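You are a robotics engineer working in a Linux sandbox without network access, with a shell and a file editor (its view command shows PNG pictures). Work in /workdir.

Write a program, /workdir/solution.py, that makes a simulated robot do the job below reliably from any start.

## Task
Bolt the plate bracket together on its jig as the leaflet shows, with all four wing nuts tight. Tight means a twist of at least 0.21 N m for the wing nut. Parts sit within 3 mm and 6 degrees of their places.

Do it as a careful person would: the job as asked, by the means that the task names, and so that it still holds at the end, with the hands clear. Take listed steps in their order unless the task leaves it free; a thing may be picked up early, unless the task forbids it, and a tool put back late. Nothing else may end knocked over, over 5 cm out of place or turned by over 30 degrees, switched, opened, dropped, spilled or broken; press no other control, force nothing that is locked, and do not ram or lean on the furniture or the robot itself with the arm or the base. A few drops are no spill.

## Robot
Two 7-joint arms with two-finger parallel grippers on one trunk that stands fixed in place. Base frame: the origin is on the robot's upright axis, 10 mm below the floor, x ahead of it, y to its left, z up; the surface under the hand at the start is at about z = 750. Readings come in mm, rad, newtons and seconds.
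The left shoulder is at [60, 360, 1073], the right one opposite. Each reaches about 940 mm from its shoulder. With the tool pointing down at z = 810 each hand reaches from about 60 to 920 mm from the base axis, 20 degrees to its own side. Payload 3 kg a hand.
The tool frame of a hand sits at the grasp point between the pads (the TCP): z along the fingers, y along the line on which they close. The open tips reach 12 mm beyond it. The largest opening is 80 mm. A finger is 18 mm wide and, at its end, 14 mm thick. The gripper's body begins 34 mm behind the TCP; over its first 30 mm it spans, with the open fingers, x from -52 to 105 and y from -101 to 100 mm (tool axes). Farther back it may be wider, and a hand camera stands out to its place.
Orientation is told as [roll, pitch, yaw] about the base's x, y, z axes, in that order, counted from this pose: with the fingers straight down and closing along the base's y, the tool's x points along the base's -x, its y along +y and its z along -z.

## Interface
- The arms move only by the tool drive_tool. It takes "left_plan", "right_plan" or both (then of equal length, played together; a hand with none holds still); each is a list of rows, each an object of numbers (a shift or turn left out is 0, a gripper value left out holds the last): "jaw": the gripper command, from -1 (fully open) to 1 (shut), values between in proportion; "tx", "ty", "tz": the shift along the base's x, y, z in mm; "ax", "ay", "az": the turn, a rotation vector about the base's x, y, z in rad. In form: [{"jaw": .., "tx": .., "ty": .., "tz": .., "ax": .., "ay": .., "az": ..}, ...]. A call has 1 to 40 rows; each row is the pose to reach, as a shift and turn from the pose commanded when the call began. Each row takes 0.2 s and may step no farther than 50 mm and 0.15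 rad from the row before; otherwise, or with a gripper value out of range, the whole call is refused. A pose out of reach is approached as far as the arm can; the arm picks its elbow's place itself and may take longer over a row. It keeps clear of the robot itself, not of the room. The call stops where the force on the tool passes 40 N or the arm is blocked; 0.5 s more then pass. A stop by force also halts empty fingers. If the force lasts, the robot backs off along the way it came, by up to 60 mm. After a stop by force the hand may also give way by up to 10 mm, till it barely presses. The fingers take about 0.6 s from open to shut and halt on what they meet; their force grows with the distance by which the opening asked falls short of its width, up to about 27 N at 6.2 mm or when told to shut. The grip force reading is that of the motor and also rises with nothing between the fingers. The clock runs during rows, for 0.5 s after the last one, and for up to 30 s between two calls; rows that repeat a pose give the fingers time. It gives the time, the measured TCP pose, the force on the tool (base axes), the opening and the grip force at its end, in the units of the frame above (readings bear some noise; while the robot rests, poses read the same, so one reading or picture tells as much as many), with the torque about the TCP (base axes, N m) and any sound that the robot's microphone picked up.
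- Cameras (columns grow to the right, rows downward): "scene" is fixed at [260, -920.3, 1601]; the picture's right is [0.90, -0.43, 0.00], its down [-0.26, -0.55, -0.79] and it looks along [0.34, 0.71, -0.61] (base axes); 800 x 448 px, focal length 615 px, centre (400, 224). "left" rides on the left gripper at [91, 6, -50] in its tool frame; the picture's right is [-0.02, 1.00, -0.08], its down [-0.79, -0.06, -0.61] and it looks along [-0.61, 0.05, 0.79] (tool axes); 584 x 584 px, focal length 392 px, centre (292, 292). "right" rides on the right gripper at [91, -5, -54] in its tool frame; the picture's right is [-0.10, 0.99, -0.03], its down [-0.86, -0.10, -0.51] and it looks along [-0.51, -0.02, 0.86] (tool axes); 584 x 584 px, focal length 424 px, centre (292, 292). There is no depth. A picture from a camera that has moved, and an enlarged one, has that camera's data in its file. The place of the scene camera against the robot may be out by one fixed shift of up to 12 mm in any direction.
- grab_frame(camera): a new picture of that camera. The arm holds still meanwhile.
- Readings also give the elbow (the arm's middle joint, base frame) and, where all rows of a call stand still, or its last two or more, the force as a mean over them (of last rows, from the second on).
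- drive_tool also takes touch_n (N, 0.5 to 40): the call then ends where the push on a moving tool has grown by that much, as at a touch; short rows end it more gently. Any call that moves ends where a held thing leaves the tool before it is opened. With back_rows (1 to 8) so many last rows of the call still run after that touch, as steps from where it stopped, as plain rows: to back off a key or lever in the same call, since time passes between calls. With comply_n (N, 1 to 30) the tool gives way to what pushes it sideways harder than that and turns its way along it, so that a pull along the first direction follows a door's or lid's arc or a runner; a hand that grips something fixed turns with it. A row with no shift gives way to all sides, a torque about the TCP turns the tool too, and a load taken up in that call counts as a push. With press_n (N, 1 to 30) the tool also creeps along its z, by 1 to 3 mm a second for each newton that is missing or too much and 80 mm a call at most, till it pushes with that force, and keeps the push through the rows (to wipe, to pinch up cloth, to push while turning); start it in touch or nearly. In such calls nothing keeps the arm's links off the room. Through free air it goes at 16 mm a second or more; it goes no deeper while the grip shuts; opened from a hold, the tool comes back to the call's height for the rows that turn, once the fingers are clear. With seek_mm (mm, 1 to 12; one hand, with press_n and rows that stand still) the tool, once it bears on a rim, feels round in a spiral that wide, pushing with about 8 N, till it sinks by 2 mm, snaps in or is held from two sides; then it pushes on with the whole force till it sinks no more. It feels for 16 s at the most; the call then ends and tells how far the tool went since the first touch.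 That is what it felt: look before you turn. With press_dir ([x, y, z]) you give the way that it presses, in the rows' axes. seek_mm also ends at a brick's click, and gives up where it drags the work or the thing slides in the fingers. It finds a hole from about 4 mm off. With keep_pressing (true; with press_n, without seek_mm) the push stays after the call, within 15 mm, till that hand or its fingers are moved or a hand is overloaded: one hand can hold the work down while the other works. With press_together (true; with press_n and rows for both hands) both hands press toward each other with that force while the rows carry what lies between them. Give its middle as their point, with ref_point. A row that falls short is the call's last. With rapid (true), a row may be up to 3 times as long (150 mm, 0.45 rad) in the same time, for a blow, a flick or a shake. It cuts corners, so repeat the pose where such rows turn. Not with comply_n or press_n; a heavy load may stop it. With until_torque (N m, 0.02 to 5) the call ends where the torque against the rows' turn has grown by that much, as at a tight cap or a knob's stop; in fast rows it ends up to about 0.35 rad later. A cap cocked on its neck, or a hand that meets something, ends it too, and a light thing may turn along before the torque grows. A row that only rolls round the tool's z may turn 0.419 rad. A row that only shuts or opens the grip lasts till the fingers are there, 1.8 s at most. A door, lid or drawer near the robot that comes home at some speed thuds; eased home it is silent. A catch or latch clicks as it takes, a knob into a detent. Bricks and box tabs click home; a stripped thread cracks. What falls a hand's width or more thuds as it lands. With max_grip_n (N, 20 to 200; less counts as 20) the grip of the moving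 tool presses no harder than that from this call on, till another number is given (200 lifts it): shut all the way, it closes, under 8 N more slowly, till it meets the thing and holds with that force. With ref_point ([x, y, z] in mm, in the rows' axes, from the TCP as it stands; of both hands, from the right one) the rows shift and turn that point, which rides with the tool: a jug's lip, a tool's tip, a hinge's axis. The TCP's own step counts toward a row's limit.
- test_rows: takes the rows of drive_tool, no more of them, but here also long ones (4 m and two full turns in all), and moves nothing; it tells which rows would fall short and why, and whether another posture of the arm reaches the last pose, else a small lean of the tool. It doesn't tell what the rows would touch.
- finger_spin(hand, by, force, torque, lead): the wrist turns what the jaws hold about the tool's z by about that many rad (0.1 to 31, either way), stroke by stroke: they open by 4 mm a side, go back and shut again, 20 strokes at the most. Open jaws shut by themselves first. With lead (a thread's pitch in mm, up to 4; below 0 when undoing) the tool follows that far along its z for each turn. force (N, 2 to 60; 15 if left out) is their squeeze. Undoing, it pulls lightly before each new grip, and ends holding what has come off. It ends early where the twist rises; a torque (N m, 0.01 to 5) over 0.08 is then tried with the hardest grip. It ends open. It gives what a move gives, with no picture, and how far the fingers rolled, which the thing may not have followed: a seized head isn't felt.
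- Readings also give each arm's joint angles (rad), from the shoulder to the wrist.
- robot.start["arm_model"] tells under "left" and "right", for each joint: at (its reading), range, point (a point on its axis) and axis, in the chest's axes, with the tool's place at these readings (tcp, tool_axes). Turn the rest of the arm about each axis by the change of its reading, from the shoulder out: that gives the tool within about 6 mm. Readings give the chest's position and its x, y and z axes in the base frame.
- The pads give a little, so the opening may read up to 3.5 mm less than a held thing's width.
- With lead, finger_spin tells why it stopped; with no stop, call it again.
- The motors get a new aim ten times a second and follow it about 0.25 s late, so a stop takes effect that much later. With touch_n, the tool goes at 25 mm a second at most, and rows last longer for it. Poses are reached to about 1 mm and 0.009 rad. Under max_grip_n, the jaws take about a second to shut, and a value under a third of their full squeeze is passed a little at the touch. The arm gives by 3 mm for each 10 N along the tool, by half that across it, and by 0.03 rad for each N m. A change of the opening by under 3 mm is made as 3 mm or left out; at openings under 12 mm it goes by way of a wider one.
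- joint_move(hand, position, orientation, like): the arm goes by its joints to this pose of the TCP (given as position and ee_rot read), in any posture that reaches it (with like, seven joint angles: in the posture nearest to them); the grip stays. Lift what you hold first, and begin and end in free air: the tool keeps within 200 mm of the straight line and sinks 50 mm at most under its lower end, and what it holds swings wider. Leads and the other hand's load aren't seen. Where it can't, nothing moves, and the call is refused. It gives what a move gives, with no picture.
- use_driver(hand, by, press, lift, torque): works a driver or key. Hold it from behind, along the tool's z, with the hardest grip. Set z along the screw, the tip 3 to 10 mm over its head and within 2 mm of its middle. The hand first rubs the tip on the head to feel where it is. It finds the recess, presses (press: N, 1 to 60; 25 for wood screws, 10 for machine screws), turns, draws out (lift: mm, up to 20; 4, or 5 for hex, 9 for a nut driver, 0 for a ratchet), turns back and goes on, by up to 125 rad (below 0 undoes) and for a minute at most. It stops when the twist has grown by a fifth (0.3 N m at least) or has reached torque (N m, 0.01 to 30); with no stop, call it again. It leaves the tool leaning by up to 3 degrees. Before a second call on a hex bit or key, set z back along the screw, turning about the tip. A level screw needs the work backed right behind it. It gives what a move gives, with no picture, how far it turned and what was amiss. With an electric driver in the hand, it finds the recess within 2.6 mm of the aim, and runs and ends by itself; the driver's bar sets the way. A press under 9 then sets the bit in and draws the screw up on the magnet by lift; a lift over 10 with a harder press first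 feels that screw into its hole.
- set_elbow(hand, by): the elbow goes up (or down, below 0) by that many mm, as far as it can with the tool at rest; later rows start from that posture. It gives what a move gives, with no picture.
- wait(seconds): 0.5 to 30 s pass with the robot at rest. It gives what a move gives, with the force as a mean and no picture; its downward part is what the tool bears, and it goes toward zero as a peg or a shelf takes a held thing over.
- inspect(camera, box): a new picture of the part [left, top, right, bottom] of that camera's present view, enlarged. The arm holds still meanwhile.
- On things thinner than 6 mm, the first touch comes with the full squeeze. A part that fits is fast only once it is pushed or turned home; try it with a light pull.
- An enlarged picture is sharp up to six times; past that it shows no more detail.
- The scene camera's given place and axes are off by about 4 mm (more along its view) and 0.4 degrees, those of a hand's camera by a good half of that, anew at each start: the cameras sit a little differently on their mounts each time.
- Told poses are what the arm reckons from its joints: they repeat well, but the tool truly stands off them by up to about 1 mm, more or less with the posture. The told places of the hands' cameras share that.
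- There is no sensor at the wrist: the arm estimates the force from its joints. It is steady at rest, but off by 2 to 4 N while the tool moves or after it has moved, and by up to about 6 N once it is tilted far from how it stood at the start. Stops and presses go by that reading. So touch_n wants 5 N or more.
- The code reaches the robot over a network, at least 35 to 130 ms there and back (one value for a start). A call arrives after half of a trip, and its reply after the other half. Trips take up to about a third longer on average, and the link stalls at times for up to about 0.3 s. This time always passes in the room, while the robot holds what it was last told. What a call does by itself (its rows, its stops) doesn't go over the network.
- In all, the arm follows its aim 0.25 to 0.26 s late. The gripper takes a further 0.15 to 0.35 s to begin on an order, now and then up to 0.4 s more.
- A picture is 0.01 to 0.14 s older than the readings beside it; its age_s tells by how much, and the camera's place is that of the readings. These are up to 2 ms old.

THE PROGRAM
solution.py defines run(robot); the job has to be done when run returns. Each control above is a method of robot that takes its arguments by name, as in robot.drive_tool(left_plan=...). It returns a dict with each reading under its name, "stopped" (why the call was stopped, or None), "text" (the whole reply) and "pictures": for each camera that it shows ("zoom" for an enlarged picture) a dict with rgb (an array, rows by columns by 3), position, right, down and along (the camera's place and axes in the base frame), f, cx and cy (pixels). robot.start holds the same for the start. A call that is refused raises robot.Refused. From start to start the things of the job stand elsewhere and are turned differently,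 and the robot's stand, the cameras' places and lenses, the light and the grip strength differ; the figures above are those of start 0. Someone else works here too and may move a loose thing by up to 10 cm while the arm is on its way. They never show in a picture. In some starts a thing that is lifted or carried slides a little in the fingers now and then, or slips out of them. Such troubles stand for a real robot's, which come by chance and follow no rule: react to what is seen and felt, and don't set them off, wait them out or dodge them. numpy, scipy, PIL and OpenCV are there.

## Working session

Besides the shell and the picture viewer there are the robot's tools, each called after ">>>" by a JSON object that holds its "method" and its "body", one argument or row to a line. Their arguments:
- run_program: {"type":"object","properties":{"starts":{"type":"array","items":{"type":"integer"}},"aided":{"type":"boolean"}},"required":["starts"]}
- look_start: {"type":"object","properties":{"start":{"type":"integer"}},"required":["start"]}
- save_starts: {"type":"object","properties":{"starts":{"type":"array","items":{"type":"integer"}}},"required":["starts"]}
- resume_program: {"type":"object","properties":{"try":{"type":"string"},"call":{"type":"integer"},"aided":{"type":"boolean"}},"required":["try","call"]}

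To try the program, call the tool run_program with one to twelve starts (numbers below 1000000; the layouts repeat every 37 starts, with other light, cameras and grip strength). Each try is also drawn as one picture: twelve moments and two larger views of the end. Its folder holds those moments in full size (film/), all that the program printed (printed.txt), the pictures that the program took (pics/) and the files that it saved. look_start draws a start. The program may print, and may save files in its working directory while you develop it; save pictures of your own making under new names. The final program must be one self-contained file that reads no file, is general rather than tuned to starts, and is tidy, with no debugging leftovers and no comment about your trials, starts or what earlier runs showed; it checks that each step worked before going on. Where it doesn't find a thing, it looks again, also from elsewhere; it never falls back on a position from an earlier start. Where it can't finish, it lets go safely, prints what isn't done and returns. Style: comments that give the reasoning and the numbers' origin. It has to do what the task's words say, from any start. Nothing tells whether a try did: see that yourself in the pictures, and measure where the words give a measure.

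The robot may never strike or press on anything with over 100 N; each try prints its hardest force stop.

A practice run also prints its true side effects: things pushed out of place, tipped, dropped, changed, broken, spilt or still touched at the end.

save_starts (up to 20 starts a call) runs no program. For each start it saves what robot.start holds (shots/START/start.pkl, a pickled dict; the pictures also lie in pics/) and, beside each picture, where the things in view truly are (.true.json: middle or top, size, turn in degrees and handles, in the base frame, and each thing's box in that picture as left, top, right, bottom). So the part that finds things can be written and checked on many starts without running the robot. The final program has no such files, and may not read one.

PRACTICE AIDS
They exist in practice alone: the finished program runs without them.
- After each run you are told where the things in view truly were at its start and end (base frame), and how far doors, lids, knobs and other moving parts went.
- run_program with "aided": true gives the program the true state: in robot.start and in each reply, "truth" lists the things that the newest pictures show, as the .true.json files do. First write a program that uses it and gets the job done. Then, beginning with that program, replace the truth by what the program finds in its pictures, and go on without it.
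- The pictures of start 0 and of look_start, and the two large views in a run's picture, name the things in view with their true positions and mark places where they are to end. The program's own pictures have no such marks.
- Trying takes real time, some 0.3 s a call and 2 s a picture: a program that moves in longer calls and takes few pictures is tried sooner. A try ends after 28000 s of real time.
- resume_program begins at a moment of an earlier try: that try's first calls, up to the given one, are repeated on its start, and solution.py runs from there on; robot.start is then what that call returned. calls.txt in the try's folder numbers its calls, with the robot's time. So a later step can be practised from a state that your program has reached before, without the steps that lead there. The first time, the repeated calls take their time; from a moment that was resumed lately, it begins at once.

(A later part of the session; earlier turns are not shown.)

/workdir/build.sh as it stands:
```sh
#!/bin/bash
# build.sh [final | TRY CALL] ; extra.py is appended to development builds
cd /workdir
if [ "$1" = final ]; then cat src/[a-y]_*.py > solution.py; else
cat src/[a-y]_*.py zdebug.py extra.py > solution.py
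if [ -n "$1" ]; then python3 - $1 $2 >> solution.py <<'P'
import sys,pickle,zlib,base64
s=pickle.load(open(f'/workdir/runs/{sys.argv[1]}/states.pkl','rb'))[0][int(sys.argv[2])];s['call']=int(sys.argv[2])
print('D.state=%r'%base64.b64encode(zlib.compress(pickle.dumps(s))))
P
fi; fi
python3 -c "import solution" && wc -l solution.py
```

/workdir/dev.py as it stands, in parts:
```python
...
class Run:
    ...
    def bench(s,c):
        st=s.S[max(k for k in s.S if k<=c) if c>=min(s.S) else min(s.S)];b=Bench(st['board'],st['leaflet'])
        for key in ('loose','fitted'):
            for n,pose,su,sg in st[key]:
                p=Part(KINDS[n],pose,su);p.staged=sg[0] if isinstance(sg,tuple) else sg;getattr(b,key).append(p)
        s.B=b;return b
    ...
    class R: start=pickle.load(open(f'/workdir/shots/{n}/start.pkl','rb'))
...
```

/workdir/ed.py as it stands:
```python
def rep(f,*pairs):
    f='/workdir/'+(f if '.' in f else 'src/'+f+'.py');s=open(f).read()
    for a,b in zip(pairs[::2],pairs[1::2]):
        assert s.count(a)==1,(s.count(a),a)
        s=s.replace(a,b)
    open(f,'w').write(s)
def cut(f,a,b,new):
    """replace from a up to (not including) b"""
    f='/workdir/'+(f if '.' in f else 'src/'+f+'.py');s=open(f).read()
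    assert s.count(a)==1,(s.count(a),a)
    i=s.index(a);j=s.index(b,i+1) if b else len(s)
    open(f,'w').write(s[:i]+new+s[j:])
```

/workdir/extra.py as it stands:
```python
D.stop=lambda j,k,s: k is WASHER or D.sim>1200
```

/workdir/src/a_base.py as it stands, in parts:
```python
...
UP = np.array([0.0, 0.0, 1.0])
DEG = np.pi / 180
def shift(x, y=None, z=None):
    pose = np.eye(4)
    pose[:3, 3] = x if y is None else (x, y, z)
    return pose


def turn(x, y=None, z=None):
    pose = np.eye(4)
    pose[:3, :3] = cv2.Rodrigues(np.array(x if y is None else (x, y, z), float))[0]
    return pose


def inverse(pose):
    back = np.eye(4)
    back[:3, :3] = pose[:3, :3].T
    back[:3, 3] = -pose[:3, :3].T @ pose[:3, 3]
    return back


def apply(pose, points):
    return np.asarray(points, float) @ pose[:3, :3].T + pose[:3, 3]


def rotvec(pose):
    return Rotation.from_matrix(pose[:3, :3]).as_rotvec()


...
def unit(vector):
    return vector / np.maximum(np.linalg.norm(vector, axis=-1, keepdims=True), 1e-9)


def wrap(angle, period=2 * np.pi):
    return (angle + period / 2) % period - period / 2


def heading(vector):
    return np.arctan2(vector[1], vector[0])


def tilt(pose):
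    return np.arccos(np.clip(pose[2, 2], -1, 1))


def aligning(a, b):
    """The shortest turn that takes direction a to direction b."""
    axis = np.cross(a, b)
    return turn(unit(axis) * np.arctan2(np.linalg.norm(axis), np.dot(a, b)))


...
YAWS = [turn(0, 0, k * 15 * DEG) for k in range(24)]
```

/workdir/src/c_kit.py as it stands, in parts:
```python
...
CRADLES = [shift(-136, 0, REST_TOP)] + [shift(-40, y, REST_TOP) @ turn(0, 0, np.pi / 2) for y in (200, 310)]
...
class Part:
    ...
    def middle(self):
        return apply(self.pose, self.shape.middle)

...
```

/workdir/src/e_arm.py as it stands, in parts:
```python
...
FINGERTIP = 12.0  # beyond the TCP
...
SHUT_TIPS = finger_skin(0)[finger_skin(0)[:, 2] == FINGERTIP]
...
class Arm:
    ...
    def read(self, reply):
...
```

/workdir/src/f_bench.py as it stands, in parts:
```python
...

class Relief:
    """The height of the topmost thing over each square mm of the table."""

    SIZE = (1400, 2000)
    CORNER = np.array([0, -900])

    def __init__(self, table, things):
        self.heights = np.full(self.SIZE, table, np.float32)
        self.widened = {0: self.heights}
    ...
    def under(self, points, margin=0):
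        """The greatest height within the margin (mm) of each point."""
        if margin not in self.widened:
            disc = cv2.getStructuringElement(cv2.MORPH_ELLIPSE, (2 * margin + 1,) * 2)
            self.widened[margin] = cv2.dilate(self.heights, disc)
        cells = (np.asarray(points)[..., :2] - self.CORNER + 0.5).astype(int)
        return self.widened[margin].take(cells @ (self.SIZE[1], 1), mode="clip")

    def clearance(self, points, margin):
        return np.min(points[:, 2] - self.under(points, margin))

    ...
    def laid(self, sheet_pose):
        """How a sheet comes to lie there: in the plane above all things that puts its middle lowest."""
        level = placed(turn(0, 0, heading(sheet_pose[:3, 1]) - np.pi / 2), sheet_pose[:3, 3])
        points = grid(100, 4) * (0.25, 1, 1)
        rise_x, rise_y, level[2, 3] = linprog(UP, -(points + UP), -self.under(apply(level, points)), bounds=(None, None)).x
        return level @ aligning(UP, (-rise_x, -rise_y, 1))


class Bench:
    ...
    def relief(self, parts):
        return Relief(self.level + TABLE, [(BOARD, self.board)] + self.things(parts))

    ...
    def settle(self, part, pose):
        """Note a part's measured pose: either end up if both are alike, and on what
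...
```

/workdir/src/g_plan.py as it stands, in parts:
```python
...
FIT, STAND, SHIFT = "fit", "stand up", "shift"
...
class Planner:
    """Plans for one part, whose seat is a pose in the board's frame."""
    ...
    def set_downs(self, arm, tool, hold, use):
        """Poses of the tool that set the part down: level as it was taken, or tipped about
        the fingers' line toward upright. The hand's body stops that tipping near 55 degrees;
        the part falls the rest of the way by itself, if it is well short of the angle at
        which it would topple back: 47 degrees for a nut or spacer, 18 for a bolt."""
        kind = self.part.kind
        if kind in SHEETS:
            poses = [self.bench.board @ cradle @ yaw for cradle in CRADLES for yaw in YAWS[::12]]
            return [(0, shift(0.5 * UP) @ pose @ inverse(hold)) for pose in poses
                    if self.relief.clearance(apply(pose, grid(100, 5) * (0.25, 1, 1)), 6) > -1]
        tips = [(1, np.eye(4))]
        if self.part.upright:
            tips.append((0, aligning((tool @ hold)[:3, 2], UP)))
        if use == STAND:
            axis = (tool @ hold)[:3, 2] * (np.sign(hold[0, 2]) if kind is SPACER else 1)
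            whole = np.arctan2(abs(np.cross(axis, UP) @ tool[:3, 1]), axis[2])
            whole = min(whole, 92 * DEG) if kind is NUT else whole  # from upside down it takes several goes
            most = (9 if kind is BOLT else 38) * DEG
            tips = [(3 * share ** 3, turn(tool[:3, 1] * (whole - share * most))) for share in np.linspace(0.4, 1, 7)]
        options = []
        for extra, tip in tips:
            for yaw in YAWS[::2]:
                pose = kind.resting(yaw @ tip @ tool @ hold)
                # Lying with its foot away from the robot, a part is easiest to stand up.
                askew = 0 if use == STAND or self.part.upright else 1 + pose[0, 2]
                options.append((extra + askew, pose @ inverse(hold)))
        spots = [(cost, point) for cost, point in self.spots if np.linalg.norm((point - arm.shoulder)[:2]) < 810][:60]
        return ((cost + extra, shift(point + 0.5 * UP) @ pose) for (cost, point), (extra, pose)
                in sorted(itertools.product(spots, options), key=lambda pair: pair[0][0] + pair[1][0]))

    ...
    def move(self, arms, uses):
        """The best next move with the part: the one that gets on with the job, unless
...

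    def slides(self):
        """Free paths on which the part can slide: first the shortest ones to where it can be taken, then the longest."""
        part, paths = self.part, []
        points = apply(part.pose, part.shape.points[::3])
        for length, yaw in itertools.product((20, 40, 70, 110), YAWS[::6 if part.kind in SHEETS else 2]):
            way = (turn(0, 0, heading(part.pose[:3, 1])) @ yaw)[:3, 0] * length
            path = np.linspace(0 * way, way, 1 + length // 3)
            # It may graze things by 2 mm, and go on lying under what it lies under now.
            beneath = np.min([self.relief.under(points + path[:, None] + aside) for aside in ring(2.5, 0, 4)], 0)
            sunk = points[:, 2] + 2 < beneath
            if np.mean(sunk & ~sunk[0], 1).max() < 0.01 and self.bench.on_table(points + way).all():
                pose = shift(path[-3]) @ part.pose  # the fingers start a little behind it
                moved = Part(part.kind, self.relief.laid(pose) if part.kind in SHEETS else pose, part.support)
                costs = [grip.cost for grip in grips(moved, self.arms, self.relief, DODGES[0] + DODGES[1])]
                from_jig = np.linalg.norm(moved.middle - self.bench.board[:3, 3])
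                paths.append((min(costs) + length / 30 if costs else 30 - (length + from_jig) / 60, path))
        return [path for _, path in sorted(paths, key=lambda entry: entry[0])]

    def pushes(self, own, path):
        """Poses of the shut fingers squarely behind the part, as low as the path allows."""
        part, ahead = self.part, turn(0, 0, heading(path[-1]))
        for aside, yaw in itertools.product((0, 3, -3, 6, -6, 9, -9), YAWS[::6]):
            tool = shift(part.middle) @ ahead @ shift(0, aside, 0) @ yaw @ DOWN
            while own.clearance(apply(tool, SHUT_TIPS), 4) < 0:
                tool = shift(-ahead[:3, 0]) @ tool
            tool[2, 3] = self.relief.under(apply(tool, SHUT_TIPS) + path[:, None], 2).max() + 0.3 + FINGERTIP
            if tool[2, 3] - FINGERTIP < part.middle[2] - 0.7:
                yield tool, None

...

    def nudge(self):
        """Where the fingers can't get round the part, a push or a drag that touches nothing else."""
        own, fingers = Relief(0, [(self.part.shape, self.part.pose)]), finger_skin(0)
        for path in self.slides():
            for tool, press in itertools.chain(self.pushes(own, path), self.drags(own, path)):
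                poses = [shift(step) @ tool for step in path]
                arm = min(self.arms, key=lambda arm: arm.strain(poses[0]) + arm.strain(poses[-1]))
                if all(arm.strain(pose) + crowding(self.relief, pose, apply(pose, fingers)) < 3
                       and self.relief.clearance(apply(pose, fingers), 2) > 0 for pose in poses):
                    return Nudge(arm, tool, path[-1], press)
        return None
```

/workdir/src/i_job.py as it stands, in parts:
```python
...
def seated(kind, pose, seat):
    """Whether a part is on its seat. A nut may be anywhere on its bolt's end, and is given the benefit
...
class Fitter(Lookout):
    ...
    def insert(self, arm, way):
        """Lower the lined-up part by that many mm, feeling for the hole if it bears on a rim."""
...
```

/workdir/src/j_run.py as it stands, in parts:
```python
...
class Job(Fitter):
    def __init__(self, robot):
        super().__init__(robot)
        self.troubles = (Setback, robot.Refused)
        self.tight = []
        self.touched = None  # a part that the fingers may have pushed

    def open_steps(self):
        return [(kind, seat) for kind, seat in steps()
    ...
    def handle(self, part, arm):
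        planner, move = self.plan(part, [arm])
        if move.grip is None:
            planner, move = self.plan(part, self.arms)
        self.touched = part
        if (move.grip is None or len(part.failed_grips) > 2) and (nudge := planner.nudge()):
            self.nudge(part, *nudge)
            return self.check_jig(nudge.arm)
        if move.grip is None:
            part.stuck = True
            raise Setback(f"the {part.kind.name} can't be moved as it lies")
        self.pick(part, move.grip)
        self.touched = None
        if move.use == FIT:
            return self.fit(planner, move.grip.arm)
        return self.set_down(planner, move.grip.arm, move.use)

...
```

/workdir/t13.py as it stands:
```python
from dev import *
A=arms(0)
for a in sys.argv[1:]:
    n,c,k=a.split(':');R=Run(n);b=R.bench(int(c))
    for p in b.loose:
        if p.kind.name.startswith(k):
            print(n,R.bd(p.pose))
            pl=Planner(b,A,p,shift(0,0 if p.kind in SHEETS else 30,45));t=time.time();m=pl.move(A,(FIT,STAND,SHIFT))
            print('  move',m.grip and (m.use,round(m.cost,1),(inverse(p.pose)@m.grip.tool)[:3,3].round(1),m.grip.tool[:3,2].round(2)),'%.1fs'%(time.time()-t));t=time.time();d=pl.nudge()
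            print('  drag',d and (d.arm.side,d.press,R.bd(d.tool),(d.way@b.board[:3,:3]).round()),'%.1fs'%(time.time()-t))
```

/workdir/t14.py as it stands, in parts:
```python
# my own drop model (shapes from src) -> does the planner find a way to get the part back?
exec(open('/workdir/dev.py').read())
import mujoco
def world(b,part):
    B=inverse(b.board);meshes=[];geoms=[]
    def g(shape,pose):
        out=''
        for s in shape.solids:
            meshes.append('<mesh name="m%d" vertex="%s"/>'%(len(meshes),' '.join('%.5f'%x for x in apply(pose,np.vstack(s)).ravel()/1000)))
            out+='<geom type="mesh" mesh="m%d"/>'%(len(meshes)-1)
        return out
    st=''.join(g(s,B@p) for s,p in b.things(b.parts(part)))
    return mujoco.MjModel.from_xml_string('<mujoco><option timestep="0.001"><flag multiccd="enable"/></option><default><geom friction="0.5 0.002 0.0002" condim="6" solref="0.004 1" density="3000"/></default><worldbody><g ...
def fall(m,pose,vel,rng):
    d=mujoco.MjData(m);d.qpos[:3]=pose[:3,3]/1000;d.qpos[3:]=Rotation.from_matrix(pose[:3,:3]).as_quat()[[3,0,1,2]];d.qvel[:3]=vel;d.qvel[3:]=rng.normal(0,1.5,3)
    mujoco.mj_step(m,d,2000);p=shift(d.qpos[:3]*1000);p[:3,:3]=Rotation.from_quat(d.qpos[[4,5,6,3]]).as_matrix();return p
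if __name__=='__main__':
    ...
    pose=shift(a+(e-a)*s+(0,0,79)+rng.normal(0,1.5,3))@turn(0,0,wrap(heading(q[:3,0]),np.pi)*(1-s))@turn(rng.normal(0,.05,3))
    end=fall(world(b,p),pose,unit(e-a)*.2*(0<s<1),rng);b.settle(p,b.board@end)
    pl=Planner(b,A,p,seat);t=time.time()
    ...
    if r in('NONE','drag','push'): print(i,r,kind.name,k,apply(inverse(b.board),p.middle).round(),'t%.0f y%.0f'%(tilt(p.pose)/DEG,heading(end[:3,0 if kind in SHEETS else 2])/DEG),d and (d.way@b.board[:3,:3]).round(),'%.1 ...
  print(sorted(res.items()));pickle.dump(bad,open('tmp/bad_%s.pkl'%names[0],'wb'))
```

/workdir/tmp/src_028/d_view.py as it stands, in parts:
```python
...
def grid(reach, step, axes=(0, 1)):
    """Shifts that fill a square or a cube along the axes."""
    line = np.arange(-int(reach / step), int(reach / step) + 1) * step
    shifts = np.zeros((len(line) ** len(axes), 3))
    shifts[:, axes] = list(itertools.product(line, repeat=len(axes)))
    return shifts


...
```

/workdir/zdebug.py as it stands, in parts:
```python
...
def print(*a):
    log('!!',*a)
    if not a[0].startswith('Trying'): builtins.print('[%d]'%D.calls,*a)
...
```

```bash
cd /workdir && cat > tmp/e.py <<'E'
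import sys;sys.path.insert(0,'/workdir')
from ed import *
rep('g_plan','''            poses = [self.bench.board @ cradle @ yaw for cradle in CRADLES for yaw in YAWS[::12]]
            return [(0, shift(0.5 * UP) @ pose @ inverse(hold)) for pose in poses
                    if self.relief.clearance(apply(pose, grid(100, 5) * (0.25, 1, 1)), 6) > -1]
''','''            poses = [self.bench.board @ cradle @ yaw for cradle in CRADLES for yaw in YAWS[::12]]
            slant = rotvec(aligning(-hold[2, :3], UP))  # in the fingers; the hand may have no room to level all of it
            return [(2 * share, shift(0, 0, 0.5 + 24 * share * np.linalg.norm(slant)) @ pose @ turn(share * slant) @ inverse(hold))
                    for share in (0, 0.3, 0.6) for pose in poses if self.relief.clearance(apply(pose, SHEET_FACE), 6) > -1]
''','''            if tool[2, 3] - FINGERTIP < part.middle[2] - 0.7:
''','''            if np.percentile(own.under(apply(tool, SHUT_TIPS) + 14 * ahead[:3, 0]), 90) > tool[2, 3] - FINGERTIP + 2.5:
''',
'''    def slides(self):''','''    def slides(self, least):''',
'''            way = (turn(0, 0, heading(part.pose[:3, 1])) @ yaw)[:3, 0] * length
''','''            way = (turn(0, 0, heading(part.pose[:3, 1])) @ yaw)[:3, 0] * length
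''','''                paths.append((min(costs) + length / 30 if costs else''','''                paths.append((min(costs) + length / 30 if costs and length >= least else''',
'''    def nudge(self):''','''    def nudge(self, least=0):''','self.slides():','self.slides(least):')
rep('f_bench','''        points = grid(100, 4) * (0.25, 1, 1)
        rise_x, rise_y, level[2, 3] = linprog(UP, -(points + UP), -self.under(apply(level, points)), bounds=(None, None)).x
''','''        heights = self.under(apply(level, SHEET_FACE))
        rise_x, rise_y, level[2, 3] = linprog(UP, -(SHEET_FACE + UP), -heights, bounds=(None, None)).x
''','''class Relief:''','''SHEET_FACE = grid(100, 4) * (0.25, 1, 1)  # points all over a sheet's underside


class Relief:''')
s=open('/workdir/t14.py').read()
s=s.replace('</body></worldbody>','</body><body mocap="true" pos="0 0 1"><geom type="box" size=".009 .014 .03" pos="0 0 -0.018" friction="1"/></body></worldbody>').replace('timestep="0.001"','timestep="0.0005"').replace('0.004 1','0.0015 1').replace('d,2000','d,3000')
s=s.replace("def fall(m,pose,vel,rng):","def fall(m,pose,vel,rng,push=None):").replace("rng.normal(0,1.5,3)\n","""rng.normal(0,1.5,3) if rng else 0
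    if push:
        d.mocap_quat[0]=Rotation.from_matrix(push[0][:3,:3]).as_quat()[[3,0,1,2]]
        for s in np.linspace(0,1,int(np.linalg.norm(push[1])*40)): d.mocap_pos[0]=(push[0][:3,3]+s*push[1])/1000;mujoco.mj_step(m,d)
        d.mocap_pos[0,2]=1
""")
i=s.index("    end=fall(");j=s.index("  print(sorted")
s=s[:i]+'''    M=world(b,p);end=fall(M,pose,unit(e-a)*.2*(0<s<1),rng);story='';t=time.time()
    for it in range(6):
      b.settle(p,b.board@shift(rng.normal(0,.4,3))@end);pl=Planner(b,A,p,seat)
      story+=' | %s t%.0f y%.0f '%(apply(inverse(b.board),p.middle).round(),tilt(p.pose)/DEG,wrap(heading(end[:3,1])-np.pi/2,np.pi)/DEG)
      if seated(kind,p.pose,b.board@seat): r='seated'
      elif (m:=pl.move(A,(FIT,STAND,SHIFT))).grip: r=m.use
      elif (d:=pl.nudge(25*it)): r='drag' if d.press else 'push'
      else: r='NONE'
      story+=r
      if r not in('drag','push'): break
      w=d.way@b.board[:3,:3];story+=str(w[:2].round())
      end=fall(M,shift(w)@end,0,None) if d.press else fall(M,end,0,None,(inverse(b.board)@d.tool,w))
    res[kind.name,r,it]+=1
    if r in('NONE','drag','push') or it>1: print(i,kind.name,k,' '.join(story.split()),'%.0fs'%(time.time()-t),flush=True);bad.append((R.dir.split('/')[-1],c,b.loose.index(p),p.pose,r))
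'''+s[j:]
open('/workdir/t14.py','w').write(s)
E
python3 tmp/e.py; python3 t13.py 028_start87:396:plate  028_start86:999:plate; export OMP_NUM_THREADS=1 OPENBLAS_NUM_THREADS=1; timeout 540 python3 t14.py plate 110 1 > tmp/o1 2>&1 & timeout 540 python3 t14.py liner 90 1 > tmp/o2 2>&1; wait; cat tmp/o1 tmp/o2
```

```text
028_start87 [ -2.8 152.2  12.6] t26.5 y54.9
  move ('shift', np.float64(7.1), array([ 1.2, 26. , -0.9]), array([ 0., -0., -1.])) 0.7s
  drag ('left', None, '[-98.9 220.6  26.3] t180.0 y-15.2', array([ 16., -12.,   0.])) 3.0s
028_start86 [-48.    0.9   8.7] t18.7 y-0.1
  move None 0.3s
  drag ('left', None, '[ -48.7 -123.1   22.4] t180.0 y-39.1', array([  0., 110.,  -0.])) 0.3s
11 plate 10 | [51. 10. 16.] t33 y0 push[ -1. 110.] | [98. 82. 2.] t0 y-16 NONE 1s
22 plate 10 | [-56. -2. 8.] t14 y1 push[ -2. 110.] | [-33. 77. -0.] t1 y4 drag[-3. 40.] | [-35. 116. -0.] t0 y8 drag[-10. 69.] | [-57. 186. -1.] t0 y13 NONE 7s
31 plate 4 | [-77. -0. 2.] t0 y0 push[-0. 40.] | [-77. 34. 2.] t0 y1 drag[ 1. -70.] | [-76. -36. 2.] t0 y1 shift 3s
43 plate 4 | [14. -0. 37.] t70 y-0 push[20. -0.] | [55. -0. 9.] t15 y-0 push[ -0. -110.] | [ 88. -103. 2.] t0 y8 shift 2s
59 plate 10 | [-6. 1. 53.] t54 y0 push[ -1. 110.] | [-58. 19. 8.] t14 y0 push[-0. 40.] | [-68. 54. 7.] t11 y1 shift 3s
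60 plate 4 | [17. 8. 36.] t66 y3 push[ 1. -20.] | [22. -6. 33.] t52 y0 push[-0. 40.] | [39. 12. 12.] t0 y-0 push[ 0. 70.] | [63. 76. 8.] t11 y-4 shift 5s
66 plate 4 | [-26. 241. 18.] t34 y75 push[-19. 5.] | [-41. 245. 18.] t33 y75 push[-39. 10.] | [-75. 253. 18.] t32 y75 shift 4s
73 plate 4 | [14. -3. 36.] t64 y-0 push[20. -0.] | [14. -3. 36.] t63 y-0 push[ -0. -110.] | [ 48. -65. 10.] t14 y5 shift 2s
77 plate 10 | [59. 1. 8.] t14 y1 push[-1. 70.] | [81. 65. 2.] t0 y-4 push[ 8. 110.] | [107. 167. 1.] t1 y-4 shift 3s
79 plate 4 | [13. -6. 36.] t64 y-0 push[20. -0.] | [13. -6. 36.] t64 y-0 push[ -0. -110.] | [ 50. -60. 11.] t14 y6 shift 1s
95 plate 4 | [-11. 1. 37.] t71 y-0 push[-20. 0.] | [-51. -0. 15.] t7 y-0 drag[-40. 0.] | [-86. -4. 17.] t2 y-14 shift 4s
101 plate 4 | [-15. 1. 36.] t67 y-1 push[-20. 0.] | [-14. -0. 36.] t65 y0 push[ 0. -110.] | [-39. -52. 11.] t0 y-0 shift 1s
107 plate 10 | [-86. 7. 9.] t15 y0 drag[-40. -0.] | [100. 6. 2.] t0 y5 push[ 6. -70.] | [141. -53. -2.] t6 y11 drag[-21. 108.] | [127. 57. -1.] t8 y9 drag[-18. 109.] | [115. 164. -0.] t10 y9 shift 54s
[(('plate', 'NONE', 1), 1), (('plate', 'NONE', 3), 1), (('plate', 'fit', 0), 40), (('plate', 'fit', 1), 2), (('plate', 'shift', 0), 30), (('plate', 'shift', 1), 25), (('plate', 'shift', 2), 9), (('plate', 'shift', 3), 1), (('plate', 'shift', 4), 1)]
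5 liner 5 | [-8. 1. 51.] t63 y0 push[ -0. 110.] | [-44. 24. 17.] t32 y0 push[-0. 70.] | [-63. 88. 9.] t12 y2 shift 3s
11 liner 5 | [-11. -0. 49.] t54 y0 push[-20. -0.] | [-43. -6. 18.] t33 y-0 push[ -0. -70.] | [-55. -70. 10.] t16 y0 shift 2s
23 liner 5 | [-11. 5. 49.] t55 y-0 push[-20. 0.] | [-11. 5. 49.] t54 y-0 push[-110. 0.] | [-75. 5. 18.] t9 y1 shift 4s
35 liner 5 | [10. 1. 49.] t53 y-0 push[20. -0.] | [43. -3. 17.] t32 y0 push[-0. 70.] | [60. 28. 9.] t13 y-2 push[ 3. 70.] | [88. 76. 3.] t0 y-9 shift 4s
42 liner 5 | [10. -1. 49.] t56 y-0 push[20. -0.] | [10. -1. 49.] t55 y-0 push[ 0. 40.] | [48. 11. 16.] t29 y0 push[ 1. -110.] | [ 87. -72. 3.] t0 y9 push[ 11. -69.] | [ 130. -123. -1.] t7 y13 NONE 116s
55 liner 5 | [-11. -0. 49.] t56 y0 push[-20. -0.] | [-10. 1. 49.] t55 y0 push[ 0. -40.] | [-47. -15. 16.] t30 y0 push[ 0. -70.] | [-55. -80. 10.] t15 y1 shift 3s
86 liner 5 | [45. -9. 17.] t32 y0 push[-0. 70.] | [60. 20. 9.] t13 y-2 push[ 2. 40.] | [80. 52. 6.] t10 y-7 shift 6s
88 liner 5 | [ 9. -1. 50.] t59 y-0 push[-40. 0.] | [192. 19. 17.] t53 y-1 NONE 2s
[(('liner', 'NONE', 1), 1), (('liner', 'NONE', 4), 1), (('liner', 'fit', 0), 22), (('liner', 'shift', 0), 52), (('liner', 'shift', 1), 8), (('liner', 'shift', 2), 4), (('liner', 'shift', 3), 2)]
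```

```bash
cd /workdir && cat > tmp/e.py <<'E'
import sys;sys.path.insert(0,'/workdir')
from ed import *
rep('j_run','''(nudge := planner.nudge()):
''','''(nudge := planner.nudge(25 * self.nudges)):
            self.nudges += 1
''','''        self.touched = None
        if move.use == FIT:''','''        self.touched, self.nudges = None, 0
        if move.use == FIT:''','''        self.touched = None  # a part that the fingers may have pushed
''','''        self.touched = None  # a part that the fingers may have pushed
        self.nudges = 0  # since the last good grip; each goes farther than the one before
''')
rep('g_plan','def nudge(self, least=0)','def nudge(self, least)')
rep('t13.py','pl.nudge()','pl.nudge(0)')
E
python3 tmp/e.py; echo "D.stop=lambda j,k,s: D.sim>3500" > extra.py; ./build.sh
```

```text
2162 solution.py
```

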